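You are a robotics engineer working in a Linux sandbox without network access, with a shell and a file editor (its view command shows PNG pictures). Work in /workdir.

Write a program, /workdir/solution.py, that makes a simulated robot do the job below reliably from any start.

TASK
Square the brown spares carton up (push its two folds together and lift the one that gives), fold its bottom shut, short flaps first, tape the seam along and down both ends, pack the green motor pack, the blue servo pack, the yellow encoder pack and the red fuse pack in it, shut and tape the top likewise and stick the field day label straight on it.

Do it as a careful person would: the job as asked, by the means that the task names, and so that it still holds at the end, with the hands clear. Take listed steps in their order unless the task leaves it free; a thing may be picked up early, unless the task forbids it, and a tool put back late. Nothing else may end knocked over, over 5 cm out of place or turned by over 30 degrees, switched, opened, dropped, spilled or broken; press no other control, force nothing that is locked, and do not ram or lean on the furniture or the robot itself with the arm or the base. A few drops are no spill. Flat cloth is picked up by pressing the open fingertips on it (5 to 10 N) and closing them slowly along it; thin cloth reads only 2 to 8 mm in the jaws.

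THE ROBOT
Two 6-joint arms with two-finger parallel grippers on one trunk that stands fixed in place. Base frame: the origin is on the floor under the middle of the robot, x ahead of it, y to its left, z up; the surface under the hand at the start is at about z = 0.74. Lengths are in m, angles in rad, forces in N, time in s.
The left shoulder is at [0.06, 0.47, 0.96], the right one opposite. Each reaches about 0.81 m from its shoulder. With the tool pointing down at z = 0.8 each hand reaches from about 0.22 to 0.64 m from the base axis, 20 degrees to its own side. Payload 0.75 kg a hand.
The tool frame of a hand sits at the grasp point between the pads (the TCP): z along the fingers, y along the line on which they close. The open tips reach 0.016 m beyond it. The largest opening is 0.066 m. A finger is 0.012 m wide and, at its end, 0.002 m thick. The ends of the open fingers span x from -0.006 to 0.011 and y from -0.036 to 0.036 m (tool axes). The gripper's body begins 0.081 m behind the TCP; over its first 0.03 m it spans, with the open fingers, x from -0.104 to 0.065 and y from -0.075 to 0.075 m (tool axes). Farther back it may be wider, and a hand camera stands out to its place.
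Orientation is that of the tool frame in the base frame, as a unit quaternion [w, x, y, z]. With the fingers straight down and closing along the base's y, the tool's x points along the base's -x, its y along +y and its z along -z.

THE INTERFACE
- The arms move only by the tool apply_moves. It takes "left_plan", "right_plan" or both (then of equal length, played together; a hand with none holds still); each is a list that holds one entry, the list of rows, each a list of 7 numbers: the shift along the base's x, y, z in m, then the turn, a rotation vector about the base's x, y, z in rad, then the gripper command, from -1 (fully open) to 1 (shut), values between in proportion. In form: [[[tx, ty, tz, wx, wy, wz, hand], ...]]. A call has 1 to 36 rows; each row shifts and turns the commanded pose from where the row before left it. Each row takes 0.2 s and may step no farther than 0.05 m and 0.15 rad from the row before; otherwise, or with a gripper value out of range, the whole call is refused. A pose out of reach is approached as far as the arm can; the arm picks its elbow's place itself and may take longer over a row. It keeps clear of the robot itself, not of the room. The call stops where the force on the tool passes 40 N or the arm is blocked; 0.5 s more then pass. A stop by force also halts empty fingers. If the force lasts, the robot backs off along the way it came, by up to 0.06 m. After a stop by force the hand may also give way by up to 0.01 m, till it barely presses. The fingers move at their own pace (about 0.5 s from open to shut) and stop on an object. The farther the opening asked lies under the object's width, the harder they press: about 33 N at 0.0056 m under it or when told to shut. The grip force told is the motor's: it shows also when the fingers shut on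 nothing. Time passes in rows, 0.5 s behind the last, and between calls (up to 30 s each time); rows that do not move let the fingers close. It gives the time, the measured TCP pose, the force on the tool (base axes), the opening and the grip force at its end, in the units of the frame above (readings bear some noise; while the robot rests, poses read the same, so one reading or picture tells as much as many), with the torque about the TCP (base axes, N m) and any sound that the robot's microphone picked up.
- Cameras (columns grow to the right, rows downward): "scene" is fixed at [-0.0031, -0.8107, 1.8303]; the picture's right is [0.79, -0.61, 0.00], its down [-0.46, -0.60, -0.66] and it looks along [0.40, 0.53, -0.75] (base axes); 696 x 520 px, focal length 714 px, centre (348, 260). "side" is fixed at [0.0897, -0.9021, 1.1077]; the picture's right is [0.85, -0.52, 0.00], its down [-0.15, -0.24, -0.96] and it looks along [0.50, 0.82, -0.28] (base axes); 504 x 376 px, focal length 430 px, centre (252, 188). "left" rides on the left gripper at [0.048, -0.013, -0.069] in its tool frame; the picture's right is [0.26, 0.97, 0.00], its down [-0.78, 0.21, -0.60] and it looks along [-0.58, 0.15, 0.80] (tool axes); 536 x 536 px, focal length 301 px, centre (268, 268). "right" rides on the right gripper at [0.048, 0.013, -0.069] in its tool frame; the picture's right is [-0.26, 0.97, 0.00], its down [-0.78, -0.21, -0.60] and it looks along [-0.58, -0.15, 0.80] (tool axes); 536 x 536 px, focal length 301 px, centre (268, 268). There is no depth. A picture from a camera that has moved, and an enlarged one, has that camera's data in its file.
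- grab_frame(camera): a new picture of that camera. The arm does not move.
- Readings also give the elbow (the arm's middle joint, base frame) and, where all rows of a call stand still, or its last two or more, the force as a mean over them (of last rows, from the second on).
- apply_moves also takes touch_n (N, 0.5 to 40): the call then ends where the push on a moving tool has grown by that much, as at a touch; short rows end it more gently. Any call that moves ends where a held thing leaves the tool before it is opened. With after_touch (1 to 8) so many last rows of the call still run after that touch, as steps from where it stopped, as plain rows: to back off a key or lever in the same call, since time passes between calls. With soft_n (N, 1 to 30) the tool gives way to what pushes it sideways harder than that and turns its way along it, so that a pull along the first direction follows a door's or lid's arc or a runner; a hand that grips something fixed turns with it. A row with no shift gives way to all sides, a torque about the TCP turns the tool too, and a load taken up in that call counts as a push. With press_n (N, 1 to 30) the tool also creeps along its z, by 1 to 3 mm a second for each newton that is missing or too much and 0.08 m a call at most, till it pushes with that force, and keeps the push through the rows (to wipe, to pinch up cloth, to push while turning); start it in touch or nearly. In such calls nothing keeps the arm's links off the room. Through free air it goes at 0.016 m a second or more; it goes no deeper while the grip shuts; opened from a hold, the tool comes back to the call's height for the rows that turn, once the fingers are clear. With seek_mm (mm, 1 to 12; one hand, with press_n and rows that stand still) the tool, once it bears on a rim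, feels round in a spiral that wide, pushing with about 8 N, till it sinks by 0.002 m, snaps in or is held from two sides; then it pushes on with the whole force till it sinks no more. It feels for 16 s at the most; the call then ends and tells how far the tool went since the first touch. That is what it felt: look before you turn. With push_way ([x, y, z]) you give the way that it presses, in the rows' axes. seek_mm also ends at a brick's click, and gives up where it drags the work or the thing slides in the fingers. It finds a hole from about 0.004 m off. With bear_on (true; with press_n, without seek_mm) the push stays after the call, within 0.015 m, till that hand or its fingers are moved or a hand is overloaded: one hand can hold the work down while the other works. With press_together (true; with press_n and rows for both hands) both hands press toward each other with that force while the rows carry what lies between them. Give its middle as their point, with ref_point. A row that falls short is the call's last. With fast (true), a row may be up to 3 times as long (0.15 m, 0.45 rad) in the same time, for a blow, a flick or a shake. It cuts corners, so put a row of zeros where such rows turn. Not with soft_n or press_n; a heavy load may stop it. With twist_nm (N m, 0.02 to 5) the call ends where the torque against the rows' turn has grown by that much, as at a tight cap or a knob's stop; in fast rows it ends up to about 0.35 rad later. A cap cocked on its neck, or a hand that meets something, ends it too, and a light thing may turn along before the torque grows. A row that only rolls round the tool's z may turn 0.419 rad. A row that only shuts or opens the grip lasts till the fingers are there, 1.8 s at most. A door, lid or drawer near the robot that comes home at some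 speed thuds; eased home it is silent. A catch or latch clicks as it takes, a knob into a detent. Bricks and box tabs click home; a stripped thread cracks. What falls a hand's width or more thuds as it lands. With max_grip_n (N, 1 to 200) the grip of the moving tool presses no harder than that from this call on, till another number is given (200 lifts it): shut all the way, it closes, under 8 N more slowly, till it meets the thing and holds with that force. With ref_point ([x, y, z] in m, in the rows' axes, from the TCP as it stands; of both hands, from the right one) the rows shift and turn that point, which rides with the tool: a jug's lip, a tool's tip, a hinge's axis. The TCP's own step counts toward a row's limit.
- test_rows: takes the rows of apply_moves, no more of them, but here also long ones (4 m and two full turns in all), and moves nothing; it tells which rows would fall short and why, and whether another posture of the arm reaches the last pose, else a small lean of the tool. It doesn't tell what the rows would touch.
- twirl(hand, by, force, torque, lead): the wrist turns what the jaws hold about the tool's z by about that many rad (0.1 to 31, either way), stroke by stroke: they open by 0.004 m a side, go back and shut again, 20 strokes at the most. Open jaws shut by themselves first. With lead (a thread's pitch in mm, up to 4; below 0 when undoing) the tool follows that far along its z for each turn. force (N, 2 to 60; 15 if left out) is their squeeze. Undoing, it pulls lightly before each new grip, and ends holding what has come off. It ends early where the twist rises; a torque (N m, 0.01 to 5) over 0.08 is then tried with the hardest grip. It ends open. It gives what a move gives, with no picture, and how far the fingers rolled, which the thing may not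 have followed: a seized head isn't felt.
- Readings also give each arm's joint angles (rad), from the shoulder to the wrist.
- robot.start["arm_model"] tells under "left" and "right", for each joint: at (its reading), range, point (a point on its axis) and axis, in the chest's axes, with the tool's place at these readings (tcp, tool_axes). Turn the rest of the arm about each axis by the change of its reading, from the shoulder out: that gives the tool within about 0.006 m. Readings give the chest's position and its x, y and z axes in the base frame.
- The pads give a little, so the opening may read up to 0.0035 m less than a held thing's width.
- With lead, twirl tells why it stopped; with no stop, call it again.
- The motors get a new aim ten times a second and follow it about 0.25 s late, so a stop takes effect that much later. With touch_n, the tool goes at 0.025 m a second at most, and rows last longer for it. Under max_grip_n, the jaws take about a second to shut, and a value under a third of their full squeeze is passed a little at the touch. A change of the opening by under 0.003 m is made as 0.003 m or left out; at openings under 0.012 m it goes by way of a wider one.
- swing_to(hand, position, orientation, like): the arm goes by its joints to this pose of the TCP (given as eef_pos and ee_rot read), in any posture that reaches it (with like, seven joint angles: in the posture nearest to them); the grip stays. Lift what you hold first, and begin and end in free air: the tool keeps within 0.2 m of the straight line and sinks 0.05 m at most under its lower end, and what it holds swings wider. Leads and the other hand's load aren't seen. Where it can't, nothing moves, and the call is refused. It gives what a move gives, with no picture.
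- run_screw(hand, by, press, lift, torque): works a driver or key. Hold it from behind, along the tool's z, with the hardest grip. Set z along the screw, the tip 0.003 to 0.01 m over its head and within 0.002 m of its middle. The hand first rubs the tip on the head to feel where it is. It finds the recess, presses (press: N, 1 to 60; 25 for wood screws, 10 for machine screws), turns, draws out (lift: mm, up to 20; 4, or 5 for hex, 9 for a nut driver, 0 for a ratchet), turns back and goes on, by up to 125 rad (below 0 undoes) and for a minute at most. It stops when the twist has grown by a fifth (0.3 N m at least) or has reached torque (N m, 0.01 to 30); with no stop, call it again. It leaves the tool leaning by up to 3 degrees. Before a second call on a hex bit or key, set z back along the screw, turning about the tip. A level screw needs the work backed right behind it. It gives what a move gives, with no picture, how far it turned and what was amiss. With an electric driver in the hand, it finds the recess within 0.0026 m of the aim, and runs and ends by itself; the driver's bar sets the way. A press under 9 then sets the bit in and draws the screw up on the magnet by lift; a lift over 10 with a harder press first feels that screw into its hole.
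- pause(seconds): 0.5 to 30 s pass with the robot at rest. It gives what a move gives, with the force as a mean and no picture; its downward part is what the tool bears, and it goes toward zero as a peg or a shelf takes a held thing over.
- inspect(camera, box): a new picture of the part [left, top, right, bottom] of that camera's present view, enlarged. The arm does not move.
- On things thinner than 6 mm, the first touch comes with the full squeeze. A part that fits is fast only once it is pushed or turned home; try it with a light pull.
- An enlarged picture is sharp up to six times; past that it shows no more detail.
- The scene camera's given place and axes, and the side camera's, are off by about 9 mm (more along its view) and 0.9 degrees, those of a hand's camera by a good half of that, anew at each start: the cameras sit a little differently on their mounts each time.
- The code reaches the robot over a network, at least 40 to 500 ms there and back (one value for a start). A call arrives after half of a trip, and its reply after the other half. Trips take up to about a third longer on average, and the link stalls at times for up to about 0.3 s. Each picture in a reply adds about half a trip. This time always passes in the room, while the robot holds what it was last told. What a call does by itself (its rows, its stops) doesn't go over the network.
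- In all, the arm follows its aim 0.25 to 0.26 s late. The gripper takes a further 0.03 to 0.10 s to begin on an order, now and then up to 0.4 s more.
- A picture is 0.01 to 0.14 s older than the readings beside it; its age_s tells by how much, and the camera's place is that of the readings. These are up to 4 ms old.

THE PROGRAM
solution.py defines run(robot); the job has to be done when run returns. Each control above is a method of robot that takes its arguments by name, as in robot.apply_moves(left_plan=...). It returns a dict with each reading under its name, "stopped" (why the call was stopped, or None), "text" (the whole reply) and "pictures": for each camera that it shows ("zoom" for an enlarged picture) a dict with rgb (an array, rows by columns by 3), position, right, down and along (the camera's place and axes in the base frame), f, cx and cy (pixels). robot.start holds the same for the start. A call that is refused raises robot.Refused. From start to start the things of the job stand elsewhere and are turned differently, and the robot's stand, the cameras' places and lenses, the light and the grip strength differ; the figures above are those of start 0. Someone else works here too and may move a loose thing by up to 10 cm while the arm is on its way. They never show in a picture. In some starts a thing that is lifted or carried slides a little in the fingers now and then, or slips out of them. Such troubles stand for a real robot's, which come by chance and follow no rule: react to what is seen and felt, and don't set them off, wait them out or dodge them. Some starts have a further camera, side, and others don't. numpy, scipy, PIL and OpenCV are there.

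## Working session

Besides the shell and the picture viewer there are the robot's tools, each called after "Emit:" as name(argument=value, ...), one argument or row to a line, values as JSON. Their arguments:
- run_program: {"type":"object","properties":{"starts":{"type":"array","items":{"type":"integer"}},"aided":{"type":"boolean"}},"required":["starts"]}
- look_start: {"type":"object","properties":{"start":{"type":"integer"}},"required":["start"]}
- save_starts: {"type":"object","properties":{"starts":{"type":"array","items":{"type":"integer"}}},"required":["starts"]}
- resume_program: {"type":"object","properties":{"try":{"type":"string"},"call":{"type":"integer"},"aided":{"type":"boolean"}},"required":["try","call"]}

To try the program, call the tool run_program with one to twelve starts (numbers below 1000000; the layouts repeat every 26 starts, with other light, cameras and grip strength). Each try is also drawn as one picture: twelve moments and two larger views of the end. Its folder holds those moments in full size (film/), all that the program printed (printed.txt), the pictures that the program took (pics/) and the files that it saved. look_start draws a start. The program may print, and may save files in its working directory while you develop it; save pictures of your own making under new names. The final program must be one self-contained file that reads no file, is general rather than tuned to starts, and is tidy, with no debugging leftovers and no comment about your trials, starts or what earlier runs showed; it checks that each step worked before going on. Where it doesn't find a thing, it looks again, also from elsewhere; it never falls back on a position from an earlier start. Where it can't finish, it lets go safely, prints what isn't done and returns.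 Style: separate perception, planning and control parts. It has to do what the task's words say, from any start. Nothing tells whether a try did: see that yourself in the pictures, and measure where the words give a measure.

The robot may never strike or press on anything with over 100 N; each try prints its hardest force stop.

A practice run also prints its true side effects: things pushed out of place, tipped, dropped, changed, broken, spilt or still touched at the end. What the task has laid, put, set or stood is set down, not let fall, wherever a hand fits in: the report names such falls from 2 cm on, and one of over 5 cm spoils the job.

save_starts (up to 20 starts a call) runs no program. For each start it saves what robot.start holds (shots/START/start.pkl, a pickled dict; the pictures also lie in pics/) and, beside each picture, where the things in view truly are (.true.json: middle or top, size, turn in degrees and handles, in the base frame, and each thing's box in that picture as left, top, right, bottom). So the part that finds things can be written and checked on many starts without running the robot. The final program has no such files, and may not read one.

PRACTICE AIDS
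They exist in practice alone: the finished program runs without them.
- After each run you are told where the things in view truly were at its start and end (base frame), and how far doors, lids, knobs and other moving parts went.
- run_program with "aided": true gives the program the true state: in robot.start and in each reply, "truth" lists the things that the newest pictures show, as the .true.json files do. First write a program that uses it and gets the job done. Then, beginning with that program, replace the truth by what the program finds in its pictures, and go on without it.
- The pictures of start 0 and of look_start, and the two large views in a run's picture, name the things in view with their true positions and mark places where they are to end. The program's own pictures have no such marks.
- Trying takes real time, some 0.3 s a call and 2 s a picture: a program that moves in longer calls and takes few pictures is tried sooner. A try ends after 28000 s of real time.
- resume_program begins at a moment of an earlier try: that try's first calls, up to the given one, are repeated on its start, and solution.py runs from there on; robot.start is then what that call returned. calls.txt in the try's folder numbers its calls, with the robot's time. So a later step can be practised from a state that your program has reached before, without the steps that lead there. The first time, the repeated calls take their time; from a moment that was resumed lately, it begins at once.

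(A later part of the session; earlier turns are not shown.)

View /workdir/v/a.png

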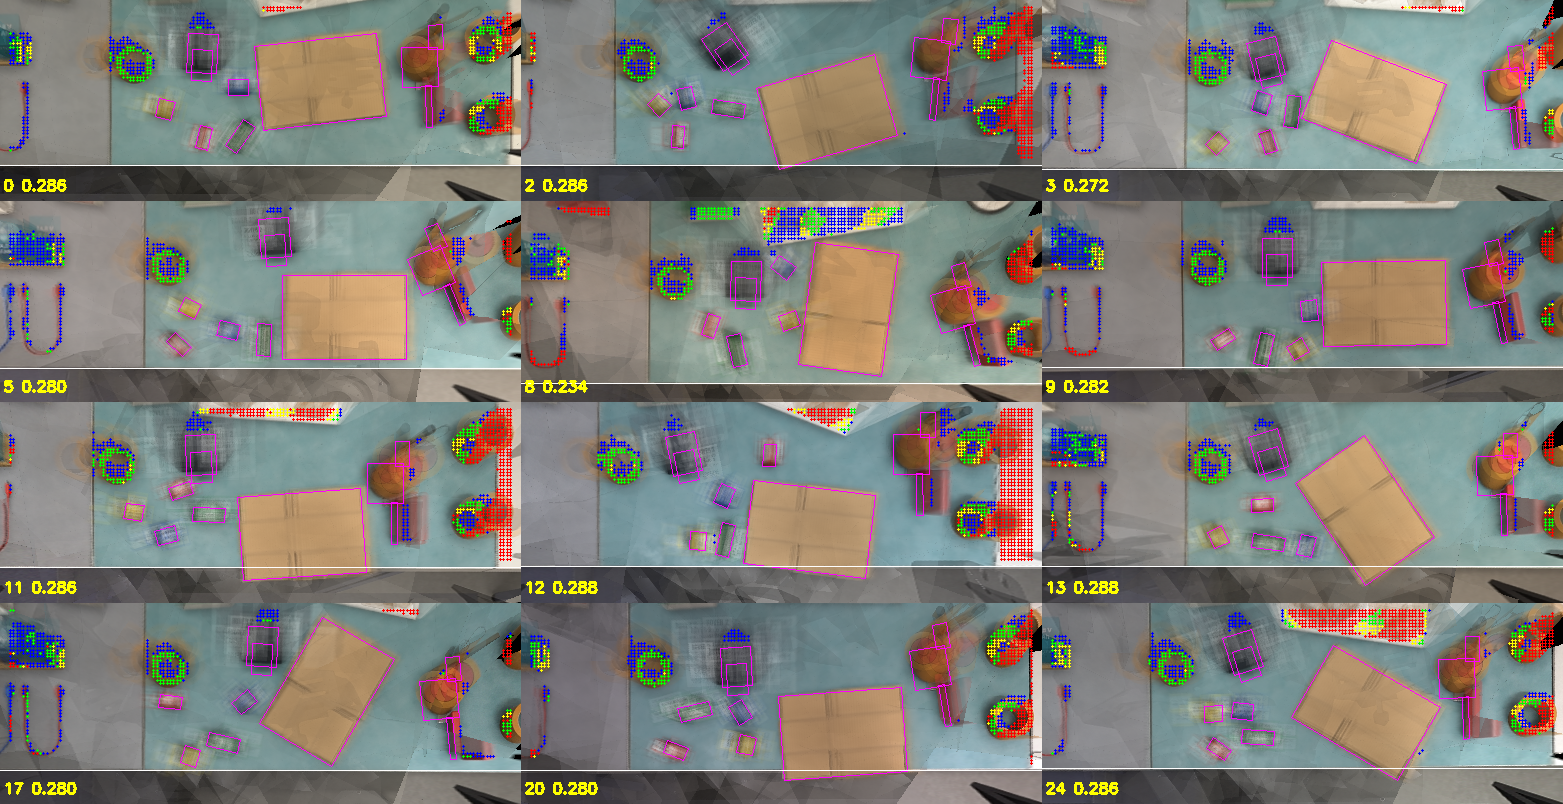

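```bash
cd /workdir && cat exp/e10.py exp/e11.py; for r in 016 017 021 024 027; do echo == $r; cat runs/${r}*/printed.txt | cut -c1-200 | head -24; done
```

```text
def run(robot):
    tap,rig=begin(robot,'016:61'); tip=vec(0,0,0.016); dry=robot.start.get('dry')
    B=body(tap); e=B.R[:,0]; f=B.R[:,1]
    snap(tap,'slot','side',B((0.04,-0.1,0.005)),0.08)
    snap(tap,'fold','side',B((0.26,-0.05,0.005)),0.06)
    R=axes_zx(-Z+0.6*f,-f)
    rig.go({'right':at(R,tip,B((0.285,-0.07,0.08)))}); rig.go({'right':at(R,tip,B((0.285,-0.07,0.015)))})
    hsnap(tap,'fold','right',B((0.26,-0.048,0.008)),0.04)
    rig.go({'right':[at(R,tip,B((0.285,-0.07,0.08))),at(R,tip,B((0.2,-0.07,0.08)))]})
    R=axes_zx(-Z+0.6*f-0.4*e,-f)
    rig.go({'right':at(R,tip,B((0.1,-0.13,0.05)))})
    hsnap(tap,'slot','right',B((0.04,-0.12,0.008)),0.06)
def run(robot):
    tap,rig=begin(robot,'017:70'); tip=vec(0,0,0.016); dry=robot.start.get('dry')
    B=body(tap); e=B.R[:,0]; ang=lambda: tap.truth['carton left wall']['now']
    def st(tag):
        print(tag,(B.inv()(rig.read('left')(tip))*1000).round(),(B.inv()(rig.read('right')(tip))*1000).round(),rig.force('left').round(),rig.force('right').round(),ang(),tap.truth['carton inside']['top'],tap.n)
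    def push(F,l,r,n=8):
        o=tap.apply_moves(left_plan=[[list(np.array(l)/n)+[0,0,0,1]]*n],right_plan=[[list(np.array(r)/n)+[0,0,0,1]]*n],press_together=True,press_n=F); rig.note(o)
        st('%d %s'%(F,r)); 
        if o['stopped']: print(o['stopped'])
    rig.go({'right':rig.aim['right'].shifted(Z*0.008)},speed=0.03); st('up')
    push(8,(0,0,0),(0,0,0),12)
    snap(tap,'push','side',B((0.255,0,0.01)),0.05)
    push(12,(-0.008,0,0),(-0.004,0,0.004))
    push(12,(0,0,0),(0,0,0.012))
    snap(tap,'push','side',B((0.255,0,0.015)),0.05)
    for F in (16,20,20):
        push(F,(-0.011,0,0),(-0.006,0,0.006))
        if ang()>4: break
    snap(tap,'push','side',B((0.25,0,0.02)),0.08); snap(tap,'push','scene',B((-0.11,0,0.01)),0.15)
== 016
yellow encoder pack |l p[0.446 0.231 0.763] e[-10.  -9.   2.] r[ 1.  1. -1.] f[-1.  1.  4.] g48.5
blue servo pack |l p[0.534 0.197 0.766] e[-9. -7. -1.] r[-0.  1. -1.] f[ 2. -1.  9.] g46.4
[ 0.442 -0.036  0.74 ] -89.99999999999999 61
ready [-126.   -2.   23.] [275.   0.  24.] [-1. -0.  0.] [-2. -0.  0.] 2.0 0.818 67
down [-127.   -5.    2.] [275.  -1.   7.] [-2.  2.  3.] [-3. -1.  2.] 2.0 0.818 69
8 [-104.    6.    2.] [256.   5.   5.] [-4.  7.  6.] [-3. -7.  2.] 2.0 0.818 70
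None []
15 [-60.  11.   6.] [212.   5.   5.] [-2.  5.  6.] [-3. -6.  3.] 2.0 0.818 73
None []
22 [-0. 23.  7.] [152.   8.   0.] [-3.  8.  9.] [-2. -7. -1.] 2.0 0.818 74
None []
30 [64. 17.  4.] [87.  9. -2.] [-2.  5.  5.] [ -4. -10.   2.] 2.0 0.82 75
None []
== 017
pre [-127.   -5.   -4.] [275.  -0.   6.] [-8.  6. 10.] [-3.  0.  2.] 2.0 [0.397, -0.036, 0.818] 70
8 [-114.    6.   -4.] [255.   0.   5.] [-4.  6.  9.] [-2.  0.  2.] 2.0 [0.397, -0.036, 0.818] 71
None []
15 [-106.   22.   -4.] [257.  11.   3.] [-6. 17. 11.] [ -4. -14.   6.] 2.0 [0.408, -0.037, 0.819] 72
None []
22 [-103.   38.   -5.] [259.  19.  -0.] [-6. 23. 13.] [ -5. -22.   4.] 2.0 [0.422, -0.04, 0.819] 75
None []
30 [-102.   48.   -4.] [259.  25.  -0.] [ 2. -1.  2.] [ 0.  1. -0.] 2.0 [0.431, -0.04, 0.819] 76
stopped in row 5 (right hand): the arm was blocked; the commanded pose is now the measured one ['stops so far: 1', 'stopped in row 5 (right hand): the arm was blocked; the commanded pose is now the me
== 021
up [-127.   -5.   -4.] [276.  -1.   6.] [-7.  6. 10.] [-2.  1. -1.] 2.0 [0.397, -0.036, 0.818] 71
touch [-122.   -2.   -1.] [258.  -3.   5.] [ 2. -0.  0.] [-0. -0.  0.] 2.0 [0.397, -0.034, 0.818] 72
push [-113.   -5.   -3.] [251.  -6.   8.] [-13.  25.  27.] [  1. -12.  -0.] 2.6 [0.399, -0.031, 0.818] 73
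8 [-112.   -5.   -4.] [250.  -2.  25.] [-11.  24.  25.] [  3. -12.  -2.] 9.3 [0.4, -0.032, 0.818] 74
15 [-112.   -5.   -4.] [249.  -2.  41.] [-9. 20. 25.] [ 4. -8. -3.] 10.7 [0.401, -0.03, 0.822] 75
30 [-112.   -5.   -4.] [246.   0.  71.] [-10.  14.  30.] [-0. -8. -2.] 10.7 [0.401, -0.023, 0.831] 76
50 [-111.   -0.   -4.] [206.   2. 112.] [-4.  8. 25.] [-0. -3. -1.] 48.9 [0.401, -0.033, 0.818] 78
70 [-111.   -0.   -4.] [158.   2. 143.] [-3.  7. 24.] [-3. -4. -1.] 71.3 [0.4, -0.034, 0.82] 79
90 [-111.   -0.   -4.] [105.   1. 155.] [-4.  6. 25.] [-3. -4.  0.] 91.6 [0.399, -0.033, 0.822] 80
free [-111.   -0.   -4.] [179.  -0. 148.] [-4.  7. 26.] [ 4.  2. -1.] 32.8 [0.399, -0.034, 0.818] 82
3s [-111.   -0.   -4.] [179.  -0. 148.] [-4.  7. 26.] [ 4.  2. -1.] 32.7 [0.399, -0.034, 0.818] 83
== 024
[ 0.4385 -0.1335  0.8958] [ 0.1005 -0.0055  0.1558]
press [106.   3. 148.] [-7. -8. 11.] 94.3 [0.401, -0.037, 0.82] -89.0 81
left away [101.   3. 148.] [-2. -3.  7.] 95.9 [0.401, -0.037, 0.818] -89.0 82
148 [ -6.  16. 106.] [-6. -9. 22.] 135.0 [0.406, -0.02, 0.818] -91.0 83
back [ 97.   0. 145.] [3. 4. 7.] 103.9 [0.392, -0.052, 0.818] -92.0 85
free [107.   1. 170.] [-1.  0. -3.] 84.4 [0.392, -0.051, 0.818] -92.0 86
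2s [107.   1. 170.] [-1.  0. -3.] 82.9 [0.392, -0.051, 0.818] -92.0 87
on [113.   5. 152.] [-1. -1.  5.] 83.5 [0.392, -0.051, 0.818] -92.0 88
160 [-40.  23. 108.] [ 0. -0.  4.] 135.0 [0.412, -0.022, 0.818] -93.0 89
back [ 86.  -1. 150.] [2. 4. 7.] 100.5 [0.387, -0.068, 0.818] -92.0 91
free [ 95.  -2. 178.] [ 1. -0. -2.] 90.6 [0.387, -0.068, 0.818] -92.0 92
2s [ 95.  -2. 178.] [ 1. -0. -2.] 90.4 [0.387, -0.068, 0.818] -92.0 93
on [ 91.   1. 158.] [1. 0. 2.] 90.4 [0.387, -0.068, 0.818] -92.0 94
170 [-49.  21. 108.] [3. 3. 3.] 135.0 [0.409, -0.035, 0.818] -93.0 95
back [ 88.  -2. 150.] [0. 3. 4.] 100.6 [0.383, -0.094, 0.819] -92.0 97
free [ 98.  -3. 180.] [ 0.  0. -2.] 92.3 [0.383, -0.094, 0.818] -92.0 98
2s [ 98.  -3. 180.] [ 0.  0. -2.] 92.1 [0.383, -0.094, 0.818] -92.0 99
== 027
[array([ 0.504,  0.506,  1.709,  1.613,  1.051, -2.143]), array([ 0.059,  0.29 ,  2.032,  1.426,  1.34 , -2.292])]
 |l p[0.431 0.067 0.82 ] e[-2.  4. -6.] r[ 1.  1. -1.] f[-2.  1.  2.] g39.9 |r p[ 0.42  -0.255  0.835] e[-3. -1. 10.] r[1. 1. 1.] f[-2. -0.  1.] g39.9
 |l p[0.426 0.028 0.826] e[ 6. 10. -8.] r[1. 1. 0.] f[-3.  7.  1.] g39.9 |r p[ 0.419 -0.22   0.835] e[ 2. -9.  6.] r[0. 0. 0.] f[-3. -5.  0.] g39.9
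 body [0.429, -0.095, 0.743] y-92.0 t0 in [0.383, -0.094, 0.818] y-92.0 bb=0 bt=0 bw=90 fb=0 ft=0 lb=0 lt=0 lw=89 rb=0 rt=0 rw=89
 |l p[ 0.426 -0.026  0.891] e[  9.   8. -10.] r[1. 0. 1.] f[ 2.  3. -1.] g40.1 |r p[ 0.428 -0.272  0.901] e[ 2. -5.  5.] r[ 0.  0. -1.] f[ 2. -4. -1.] g40.1
 body [0.351, -0.147, 0.912] y-93.0 t95 in [0.431, -0.15, 0.949] y-93.0 bb=0 bt=0 bw=88 lb=0 lt=0 lw=91 rb=0 rt=0 rw=91
 |l p[ 0.424 -0.027  0.861] e[ 7.  8. -7.] r[1. 1. 1.] f[-4.  6.  3.] g39.9 |r p[ 0.425 -0.272  0.87 ] e[-0. -6.  8.] r[ 1.  1. -2.] f[-2. -3.  2.] g40.1
 body [0.349, -0.148, 0.88] y-93.0 t94 in [0.429, -0.151, 0.918] y-93.0 bb=0 bt=0 bw=88 ft=0 lb=0 lt=0 lw=91 rb=0 rt=0 rw=91
 |l p[0.43  0.01  0.844] e[ -2.   0. -18.] r[1. 2. 0.] f[ 4. -3. -4.] g39.9 |r p[ 0.43  -0.309  0.87 ] e[-2.  0.  8.] r[ 0.  0. -1.] f[-3.  1.  1.] g39.9
 body [0.343, -0.147, 0.866] y-93.0 t90 in [0.42, -0.152, 0.911] y-93.0 bb=0 bt=0 bw=88 ft=0 lb=0 lt=0 lw=91 rb=0 rt=0 rw=91
[array([ 0.592,  0.531,  1.644,  1.918,  1.084, -0.653]), array([-0.136,  0.302,  1.981,  1.494,  1.669, -0.689])]
111
carton inside {'top': [0.42, -0.152, 0.911], 'yaw': -93.0}
carton left bottom flap {'centre': [0.426, -0.038, 0.951], 'axis': [1.0, -0.03, 0.0], 'pivot': [0.426, -0.038, 0.913], 'now': -0.0}
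carton front bottom flap {'centre': [0.343, -0.147, 0.955], 'axis': [0.05, 1.0, 0.0], 'pivot': [0.343, -0.147, 0.917], 'now': 0.1}
carton left wall {'centre': [0.426, -0.038, 0.866], 'axis': [0.0, 0.0, 1.0], 'pivot': [0.501, -0.043, 0.866], 'now': 91.1}
carton back bottom flap {'centre': [0.497, -0.153, 0.955], 'axis': [-0.05, -1.0, 0.0], 'pivot': [0.497, -0.153, 0.917], 'now': 0.0}
carton right bottom flap {'centre': [0.414, -0.262, 0.951], 'axis': [-1.0, 0.03, 0.0], 'pivot': [0.414, -0.262, 0.913], 'now': -0.0}
carton back wall {'centre': [0.497, -0.153, 0.866], 'axis': [0.0, 0.0, 1.0], 'pivot': [0.489, -0.262, 0.866], 'now': 88.9}
carton left top flap {'centre': [0.426, -0.038, 0.782], 'axis': [-1.0, 0.03, 0.0], 'pivot': [0.426, -0.038, 0.82], 'now': -0.0}
carton front top flap {'centre': [0.343, -0.147, 0.778], 'axis': [-0.05, -1.0, 0.0], 'pivot': [0.343, -0.147, 0.816], 'now': 0.2}
carton right wall {'centre': [0.414, -0.262, 0.866], 'axis': [0.0, 0.0, 1.0], 'pivot': [0.339, -0.257, 0.866], 'now': 91.1}
carton back top flap {'centre': [0.496, -0.152, 0.778], 'axis': [0.05, 1.0, 0.0], 'pivot': [0.497, -0.153, 0.816], 'now': 0.2}
carton right top flap {'centre': [0.414, -0.262, 0.782], 'axis': [1.0, -0.03, 0.0], 'pivot': [0.414, -0.262, 0.82], 'now': -0.0}
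```

```bash
cd /workdir; ls; wc -l src/*.py exp/*.py; cat mk.sh
```

```text
__pycache__
ba1.py
ba2.py
ba3.py
ba4.py
cal
dry.py
exp
fit2.py
fit3.py
fit4.py
fitk.py
ft.py
ft2.py
ft3.py
ft4.py
k2.py
k3.py
k4.py
k5.py
kin.py
lay.py
lib.py
mk.sh
mont.py
pics
runs
shots
sm.sh
solution.py
src
src_exp
src_old
start0
summ.py
t1.py
t10.py
t11.py
t12.py
t13.py
t2.py
t3.py
t4.py
t5.py
t6.py
t7.py
t8.py
t9.py
t_ik.py
v
   213 src/a_geom.py
   111 src/b_things.py
   154 src/c_view.py
   305 src/d_see.py
   165 src/f_rig.py
   230 src/y_dev.py
    35 exp/e1.py
    12 exp/e10.py
    19 exp/e11.py
    18 exp/e12.py
    21 exp/e13.py
     9 exp/e14.py
    25 exp/e15.py
    20 exp/e16.py
    25 exp/e17.py
     8 exp/e18.py
    11 exp/e19.py
    41 exp/e2.py
    10 exp/e20.py
    14 exp/e21.py
    15 exp/e22.py
    26 exp/e23.py
    21 exp/e24.py
    16 exp/e25.py
    18 exp/e26.py
    15 exp/e27.py
    23 exp/e28.py
    12 exp/e29.py
    28 exp/e3.py
    21 exp/e30.py
    20 exp/e31.py
    22 exp/e32.py
    22 exp/e33.py
    28 exp/e34.py
    30 exp/e35.py
    23 exp/e36.py
    11 exp/e37.py
    16 exp/e38.py
    15 exp/e4.py
    27 exp/e5.py
    30 exp/e6.py
    21 exp/e7.py
    27 exp/e8.py
    11 exp/e9.py
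    10 exp/h26.py
    10 exp/h30.py
    15 exp/s1.py
  1979 total
#!/bin/bash
# mk.sh exp/file.py : dev build
cd /workdir; cat src/[a-x]_*.py src/y_dev.py $1 > solution.py; python3 -m py_compile solution.py
```

```bash
cd /workdir; cat src/a_geom.py src/b_things.py
```

```text
import itertools
import math

import cv2
import numpy as np
from scipy.optimize import least_squares
from scipy.spatial.transform import Rotation


class Trouble(Exception):
    """A step could not be done or did not pass its check."""


# ======================================================================
# Geometry
# ======================================================================

X, Y, Z = np.eye(3)
SIDES = ("left", "right")
rad = math.radians


def vec(*values):
    return np.array(values, float)


def unit(v):
    v = np.asarray(v, float)
    return v / np.linalg.norm(v)


def norm(v):
    return float(np.linalg.norm(v))


def turn(axis, angle):
    return Rotation.from_rotvec(unit(axis) * angle).as_matrix()


def from_rotvec(w):
    return Rotation.from_rotvec(w).as_matrix()


def to_rotvec(R):
    return Rotation.from_matrix(R).as_rotvec()


def wrap(angle, period=2 * math.pi):
    return (angle + period / 2) % period - period / 2


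def heading(angle):
    return vec(math.cos(angle), math.sin(angle), 0.0)


def bearing(v):
    return math.atan2(v[1], v[0])


def axes_zy(z, y):
    """The rotation with this z axis whose y axis lies nearest to y."""
    z = unit(z)
    y = unit(np.asarray(y, float) - z * np.dot(y, z))
    return np.column_stack([np.cross(y, z), y, z])


def axes_zx(z, x):
    """The rotation with this z axis whose x axis lies nearest to x."""
    return axes_zy(z, np.cross(z, x))


class Pose:
    """A rigid frame: origin p and axes R. As a goal for a hand it may carry a force and a moment to exert."""

    def __init__(self, p=(0, 0, 0), R=None, load=None):
        self.p = np.array(p, float)
        self.R = np.eye(3) if R is None else np.array(R, float)
        self.load = np.zeros(6) if load is None else load

    def __mul__(self, other):
        return Pose(self.p + self.R @ other.p, self.R @ other.R)

    def __call__(self, points):
        return np.asarray(points, float) @ self.R.T + self.p

    def inv(self):
        return Pose(-self.R.T @ self.p, self.R.T)

    def shifted(self, d):
        return Pose(self.p + d, self.R, self.load)

    def pushing(self, force, point=None):
        arm = np.zeros(3) if point is None else point - self.p
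        return Pose(self.p, self.R, self.load + np.r_[force, np.cross(arm, force)])

    def slack(self):
        return Pose(self.p, self.R)

    def turned(self, R, about=None):
        about = self.p if about is None else about
        return Pose(about + R @ (self.p - about), R @ self.R)

    def toward(self, other, s):
        w = to_rotvec(other.R @ self.R.T)
        return Pose(self.p + s * (other.p - self.p), from_rotvec(s * w) @ self.R,
                    self.load + s * (other.load - self.load))

    def gap(self, other):
        return norm(other.p - self.p), norm(to_rotvec(other.R @ self.R.T))

    @property
    def yaw(self):
        return bearing(self.R[:, 0])


def flat_pose(x, y, z, yaw):
    return Pose((x, y, z), turn(Z, yaw))


# How the soft joints behave, from the shoulder to the wrist.
JOINT_STIFFNESS = vec(75, 190, 150, 44, 42, 10)  # N m/rad
JOINT_FRICTION = vec(2.5, 11, 8, 3.5, 4, 4) / 1000  # rad that a moving joint trails by
JOINT_SAG = vec(0, 2.7, 2.7, 10, 6, 2) / 1000  # rad for each N m of the arm's own weight


class ArmModel:
    """Kinematics of one arm, from the joint axes that the robot reports."""

    def __init__(self, model, chest):
        used = [i for i, a in enumerate(model["axis"]) if norm(a) > 0.5]
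        self.used = used
        self.at = np.array(model["at"])[used]
        self.limits = np.array(model["range"])[used]
        self.points = np.array(model["point"])[used] + chest
        self.axes = np.array([unit(model["axis"][i]) for i in used])
        axes = np.array(model["tool_axes"]).T
        self.tool = Pose(np.array(model["tcp"]) + chest, axes_zy(axes[:, 2], axes[:, 1]))
        self.shoulder = self.points[1]
        self.upper = norm(self.points[2] - self.points[1])
        self.fore = norm(self.points[4] - self.points[2])
        self.hand = norm(self.tool.p - self.points[4])
        self.zero = self.chain(np.zeros(6))
        rise = self.zero[1][2] - self.shoulder
        self.crook = math.atan2(rise[0], rise[2])

    def chain(self, q):
        """The tool's pose, a point on each joint's axis, and the axes."""
        move, points, axes = Pose(), [], []
        for point, axis, change in zip(self.points, self.axes, q - self.at):
            points.append(move(point))
            axes.append(move.R @ axis)
            R = from_rotvec(axis * change)
            move = move * Pose(point - R @ point, R)
        return move * self.tool, np.array(points), np.array(axes)

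    def solve(self, pose):
        """Both wrist postures that reach the pose with the elbow up; limits are not applied."""
        d = pose.p - self.hand * pose.R[:, 2] - self.shoulder
        reach = norm(d)
        if not 0.1 < reach < self.upper + self.fore - 1e-4:
            return []
        lift = math.acos((self.upper ** 2 + reach ** 2 - self.fore ** 2) / (2 * self.upper * reach))
        drop = math.acos((self.fore ** 2 + reach ** 2 - self.upper ** 2) / (2 * self.fore * reach))
        slope, swing = math.asin(d[2] / reach), bearing(d)
        q2 = math.pi / 2 - self.crook - slope - lift
        q3 = math.pi / 2 - (slope - drop) - q2
        tool0, _, axes0 = self.zero
        rest = (turn(Z, swing) @ turn(Y, q2 + q3)).T @ pose.R @ tool0.R.T
        bend = math.acos(min(1.0, max(-1.0, rest[2, 2])))
        first, last = math.atan2(rest[1, 2], rest[0, 2]), math.atan2(rest[2, 1], -rest[2, 0])
        s1, s4, s6 = np.sign(axes0[[0, 3, 5], 2])
        return [vec(s1 * swing, q2, q3, s4 * wrap(first + flip), sign * bend, s6 * wrap(last + flip))
                for flip, sign in ((0.0, 1), (math.pi, -1))]

    def room(self, q):
        """How far (rad) the nearest joint is from its limit."""
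        return float(min((q - self.limits[:, 0]).min(), (self.limits[:, 1] - q).min()))

    def follow(self, poses, q):
        """Joint angles along a run of near poses, starting from q; None where one is out of reach."""
        track = []
        for pose in poses:
            options = [q + wrap(s - q) for s in self.solve(pose)]
            if not options:
                return None
            q = min(options, key=lambda s: np.abs(s - q).max())
            track.append(q)
        return np.array(track)

    def rate(self, path, now=None):
        """The best wrist posture for a path: its margin (1 is ample, under 0 fails) and its first joint angles."""
        poses = [a.toward(b, k / n) for a, b in zip(path, path[1:])
                 for n in [1 + int(max(a.gap(b)[0] / 0.04, a.gap(b)[1] / 0.25))] for k in range(n)] + path[-1:]
        stretch = max(norm(p.p - self.hand * p.R[:, 2] - self.shoulder) for p in poses)
        best = (False, -1.0, None)
        for first in self.solve(poses[0]):
            track = self.follow(poses, first)
            if track is not None:
                margin = min((min(self.room(q) for q in track) - 0.08) / 0.2, (np.abs(track[:, 4]).min() - 0.1) / 0.2,
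                             (self.upper + self.fore - 0.005 - stretch) / 0.025)
                kept = now is not None and margin > 0.3 and now[4] * first[4] > 0
                best = max(best, (kept, margin, first), key=lambda option: option[:2])
        return best[1:]

    def give(self, q, load):
        """How far beyond q the joints have to aim to bear the arm's weight and exert the load."""
        tool, points, axes = self.chain(q)
        weight = np.zeros(6)
        for mass, centre, n in ((0.8, points[1:3].mean(0), 2), (0.75, points[[2, 4]].mean(0), 3),
                                (0.75, points[4] + 0.09 * tool.R[:, 2], 6)):
            weight[:n] += (np.cross(centre - points[:n], -9.81 * mass * Z) * axes[:n]).sum(1)
        torque = ((np.cross(tool.p - points, load[:3]) + load[3:]) * axes).sum(1)
        return torque / JOINT_STIFFNESS - JOINT_SAG * weight


# ======================================================================
# The things of the job
# ======================================================================

TABLE = 0.74


class Block:
    """A box with its middle at a pose."""

    SIGNS = np.array(list(itertools.product((-0.5, 0.5), repeat=3)))

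    def __init__(self, pose, size):
        self.pose, self.size = pose, np.array(size, float)

    @classmethod
    def spanning(cls, frame, *ranges):
        return cls(frame * Pose(np.mean(ranges, 1)), np.ptp(ranges, 1))

    def corners(self):
        return self.pose(self.SIGNS * self.size)

    def distance(self, points):
        """How far points are outside the box; negative inside."""
        beyond = np.abs(self.pose.inv()(points)) - self.size / 2
        return np.linalg.norm(np.maximum(beyond, 0), axis=-1) + np.minimum(beyond.max(-1), 0)


def standing_on(level, size, x, y, yaw):
    return Block(flat_pose(x, y, level + size[2] / 2, yaw), size)


def drum(frame, x, y, radius, low, high):
    """Points round an upright cylinder."""
    return frame([vec(x, y, z) + radius * heading(k * math.pi / 12) for k in range(24) for z in (low, high)])


PACKS = {"green": (0.096, 0.042, 0.040), "blue": (0.062, 0.046, 0.034),
         "yellow": (0.054, 0.048, 0.038), "red": (0.066, 0.038, 0.024)}

# The carton: its walls between the creases, and its flaps. The short flaps hinge a little nearer the middle.
LONG, SHORT, TALL, FLAP, BOARD = 0.22, 0.15, 0.102, 0.075, 0.0035
INSET = 0.004
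FLAT = 0.03  # the angle of the short walls as it comes
END, SIDE = LONG / 2 + BOARD, SHORT / 2 + BOARD  # from the standing carton's middle to its outer faces


def sleeve(frame, angle):
    """The lying carton, with its short walls raised by an angle: the corners of its walls and of its flaps.

    The frame is on the table under the long wall that lies on it; x runs to the fold that lifts, y to the top end.
    """
    rise = SHORT * vec(math.cos(angle), 0, math.sin(angle))
    bulge = BOARD * math.sin(angle)
    return [frame([vec(x, y, z) + k * rise for x in (-length, length) for y in (-width, width)
                   for z in (0, 2 * BOARD + 0.001) for k in (0, 1)])
            for length, width in ((LONG / 2 + bulge, TALL / 2), (LONG / 2 + bulge - 0.003, TALL / 2 + FLAP - 0.001))]


class Carton:
    """The standing carton. Its frame is on the table under its middle: x across the seam, y along it.

    The upper flaps' angles (0 upright, a quarter turn shut) are those at +y, -y, +x and -x.
    """

    def __init__(self, frame, inverted, flaps):
        self.frame, self.inverted, self.flaps = frame, inverted, np.array(flaps, float)
        self.hinge = TALL + (FLAP if inverted else BOARD / 2)
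        self.top = self.hinge + BOARD / 2

    def moved(self, frame):
        return Carton(frame, self.inverted, self.flaps)

    def folded(self, *degrees):
        return Carton(self.frame, self.inverted, np.radians(degrees))

    def blocks(self):
        parts = [Block.spanning(self.frame, (-SIDE, SIDE), (-END, END), (0, self.hinge))]
        for k, angle in enumerate(self.flaps):
            reach, width, height = (END, SHORT, self.hinge - INSET) if k < 2 else (SIDE, LONG, self.hinge)
            hinge = (self.frame * flat_pose(0, 0, height, rad((90, -90, 0, 180)[k]))
                     * Pose((reach - BOARD / 2, 0, 0), turn(Y, -angle)))
            parts.append(Block.spanning(hinge, (-BOARD / 2, BOARD / 2), (-width / 2, width / 2), (0, FLAP)))
        return parts


# The tape gun in its own frame, as it lies: x from the handle to the roller, z up along the roll's axis.
GUN_LEVEL = 0.029
GUN_WEIGHT = 4.5
GUN_HUB = vec(0.0345, 0.008, 0)
GUN_ROLLER, ROLLER_RADIUS = vec(0.1415, -0.0505, 0), 0.012


def gun_handle(frame):
    return Block.spanning(frame, (-0.153, -0.027), (-0.0265, -0.008), (-0.017, 0.017))


def gun_blocks(frame):
    return [gun_handle(frame), Block.spanning(frame, (-0.03, 0.088), (-0.046, 0.062), (-0.029, 0.029)),
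            Block.spanning(frame, (0.08, 0.154), (-0.063, -0.02), (-0.029, 0.029))]


# The label in its own frame: x runs from its free end to the end that sticks on the feeder.
LABEL = (0.093, 0.062, 0.0)
FEEDER_HEIGHT = 0.075


def feeder_block(label):
    return Block.spanning(label, (-0.022, 0.096), (-0.045, 0.045), (-FEEDER_HEIGHT, 0))
```

```bash
cd /workdir; cat src/c_view.py
```

```text
# ======================================================================
# Perception: pictures and their cameras
# ======================================================================

# A finger as its own camera sees it, in the tool frame with the jaws shut.
FINGER_OUTLINE = np.array([(x, y, z) for z, xs, ys in ((0.018, (-0.006, 0.012), (-0.002, 0.005)),
                                                       (-0.05, (-0.03, 0.026), (-0.002, 0.034)))
                           for x in xs for y in ys])
TIP_CORNERS = np.array([(0.0085, 0.033, 0.016), (0.0085, -0.033, 0.016)])  # of the open fingers


class View:
    """A picture with its camera: pose has x to the picture's right, y down and z along the view."""

    def __init__(self, picture, camera, arm=None):
        self.rgb = np.ascontiguousarray(picture["rgb"], np.uint8)
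        self.camera = camera
        self.f = float(picture["f"])
        self.centre = vec(picture["cx"], picture["cy"]) - 0.5
        self.pose = self.given = Pose(picture["position"], axes_zx(picture["along"], picture["right"]))
        self.clear = np.ones(self.rgb.shape[:2], np.uint8)
        if arm is not None:
            self.read, self.mount = arm.read, arm.reported.inv() * self.given
            for sign in (1, -1):
                finger = arm.reported((FINGER_OUTLINE + Y * arm.gap / 2) * vec(1, sign, 1))
                cv2.fillConvexPoly(self.clear, cv2.convexHull(self.project(finger).astype(np.int32)), 0)
            dark = cv2.blur(self.rgb.max(2), (3, 3)) < 70
            self.clear[dark & (cv2.erode(self.clear, np.ones((61, 61))) == 0)] = 0

    def project(self, points):
        local = self.pose.inv()(points)
        return self.centre + self.f * local[..., :2] / np.maximum(local[..., 2:], 1e-3)

    def rays(self, pixels):
        """Directions through pixels, in the camera's axes."""
        flat = (np.asarray(pixels, float) - self.centre) / self.f
        return np.concatenate([flat, np.ones(flat.shape[:-1] + (1,))], -1)

    def on_level(self, pixels, z):
        rays = self.rays(pixels) @ self.pose.R.T
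        return self.pose.p + rays * (z - self.pose.p[2]) / rays[..., 2:]

    def sample(self, points, image=None):
        """The picture's values where it shows these points (an array of rows by columns by 3)."""
        pixels = self.project(points).astype(np.float32)
        return cv2.remap(self.rgb if image is None else image, pixels, None, cv2.INTER_LINEAR)


def grid(frame, half_x, half_y, step):
    """Points on a frame's xy plane, laid out as a picture: x to the right, y upward."""
    x, y = np.meshgrid(np.arange(-half_x, half_x + step / 2, step), np.arange(half_y, -half_y - step / 2, -step))
    return frame(np.dstack([x, y, np.zeros_like(x)]))


def matched_rays(views):
    """Features that two pictures share, as the pictures' numbers and the rays in each camera's axes."""
    sift, contrast = cv2.SIFT_create(1500, contrastThreshold=0.012), cv2.createCLAHE(2.0, (6, 6))
    features = []
    for view in views:
        grey = contrast.apply(cv2.cvtColor(view.rgb, cv2.COLOR_RGB2GRAY))
        points, marks = sift.detectAndCompute(grey, cv2.erode(view.clear, np.ones((13, 13))))
        if len(points) > 20:
            rays = view.rays(np.array([p.pt for p in points]) - 0.25)
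            features.append((views.index(view), rays, np.sqrt(marks / marks.sum(1, keepdims=True))))
    found = []
    for (i, rays_i, marks_i), (j, rays_j, marks_j) in itertools.combinations(features, 2):
        a, b = views[i].pose, views[j].pose
        if norm(b.p - a.p) < 0.04:
            continue
        distance = 2 - 2 * marks_i @ marks_j.T
        best, two = distance.argmin(1), np.partition(distance, 1, 1)
        sure = (two[:, 0] < 0.6 * two[:, 1]) & (distance.argmin(0)[best] == np.arange(len(best)))
        u, v = rays_i[sure], rays_j[best[sure]]
        u, v = (w[np.abs(skew(u @ a.R.T, v @ b.R.T, b.p - a.p)) < 0.2] for w in (u, v))
        if len(u) >= 12:
            _, fits = cv2.findEssentialMat(u[:, :2], v[:, :2], np.eye(3), cv2.RANSAC, 0.999, 0.004)
            if fits is not None and fits.sum() >= 10:
                keep = np.flatnonzero(fits)
                keep = keep[::1 + len(keep) // 80]
                found.append((np.full(len(keep), i), np.full(len(keep), j), u[keep], v[keep]))
    if len(found) < len(views):
        raise Trouble("the pictures have too little in common to calibrate the arms")
    return [np.concatenate(part) for part in zip(*found)]


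def skew(u, v, base):
    """The angle by which rays from two cameras, a base apart, miss each other."""
    u, v = (w / np.linalg.norm(w, axis=1, keepdims=True) for w in (u, v))
    across_u, across_v = np.cross(base, u), np.cross(base, v)
    return (across_u * v).sum(1) / np.sqrt((across_u ** 2 + across_v ** 2).sum(1))


def tip_rays(views):
    """Rays to the corners of the open fingers, which stay dark through all pictures of their camera."""
    first = views[0]
    bright = np.sort([view.rgb.mean(2, dtype=np.float32) for view in views], 0)[-3:].mean(0)
    limit = 0.6 * np.median(bright[first.clear == 0]) + 0.4 * np.median(bright[first.clear == 1])
    tool = first.pose * first.mount.inv()
    rays = []
    for corner in TIP_CORNERS:
        points = grid(Pose(corner), 0.022, 0.022, 0.0001)
        dark = points[first.sample(tool(points), bright) < limit]
        rays.append(first.mount.inv()(dark[np.argmax(dark[:, 0] - np.abs(dark[:, 1]))]))
    return np.array(rays)


class Calibration:
    """The joints' offsets and the cameras' misplacements, found from features that pictures share."""

    SPREAD = np.array([np.radians([1.5, 0.7, 0.7, 3, 1.5, 3])] * 2
                      + [[0.004, 0.004, 0.008, 0.009, 0.009, 0.009]] * 2 + [[0.01, 0.01, 0.015, 0.017, 0.017, 0.017]])
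    CAMERAS = SIDES + ("scene",)

    def __init__(self, models):
        self.models = models
        self.errors = np.zeros_like(self.SPREAD)

    def offsets(self, side):
        return self.errors[SIDES.index(side)].copy()

    def place(self, view):
        pose = view.given
        if view.camera in SIDES:
            pose = self.models[view.camera].chain(view.read + self.offsets(view.camera))[0] * view.mount
        error = self.errors[2 + self.CAMERAS.index(view.camera)]
        view.pose = pose * Pose(error[:3], from_rotvec(error[3:]))
        return view

    def fit(self, views):
        """Returns the median miss of the features' rays, in rad."""
        i, j, u, v = matched_rays(views)
        own = [[view for view in views if view.camera == side] for side in SIDES]
        tips = [(mine[0].mount, tip_rays(mine)) for mine in own]

        def misses(x):
            self.errors = x.reshape(self.SPREAD.shape) * self.SPREAD
            p = np.array([self.place(view).pose.p for view in views])
            R = np.array([view.pose.R for view in views])
            parts = [skew(np.einsum("nij,nj->ni", R[i], u), np.einsum("nij,nj->ni", R[j], v), p[j] - p[i])]
            for (mount, rays), error in zip(tips, self.errors[2:]):
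                seen = (mount * Pose(error[:3], from_rotvec(error[3:]))).inv()(TIP_CORNERS)
                parts.append((seen / seen[:, 2:] - rays / rays[:, 2:])[:, :2].ravel())
            return np.concatenate(parts)

        x = np.zeros(self.SPREAD.size)
        for scale in (0.08, 0.04, 0.02, 0.01, 0.005, 0.003, 0.002, 0.002, 0.0015, 0.0015):
            miss = misses(x)
            slope = np.column_stack([(misses(x + 1e-4 * e) - miss) / 1e-4 for e in np.eye(len(x))])
            trust = np.r_[0.1 / (scale ** 2 + miss[:len(i)] ** 2), 1 / (0.002 ** 2 + (miss[len(i):] / 5) ** 2)]
            weighted = slope.T * trust
            x = x - np.linalg.solve(weighted @ slope + np.eye(len(x)), weighted @ miss + x)
        return float(np.median(np.abs(misses(x))))
```

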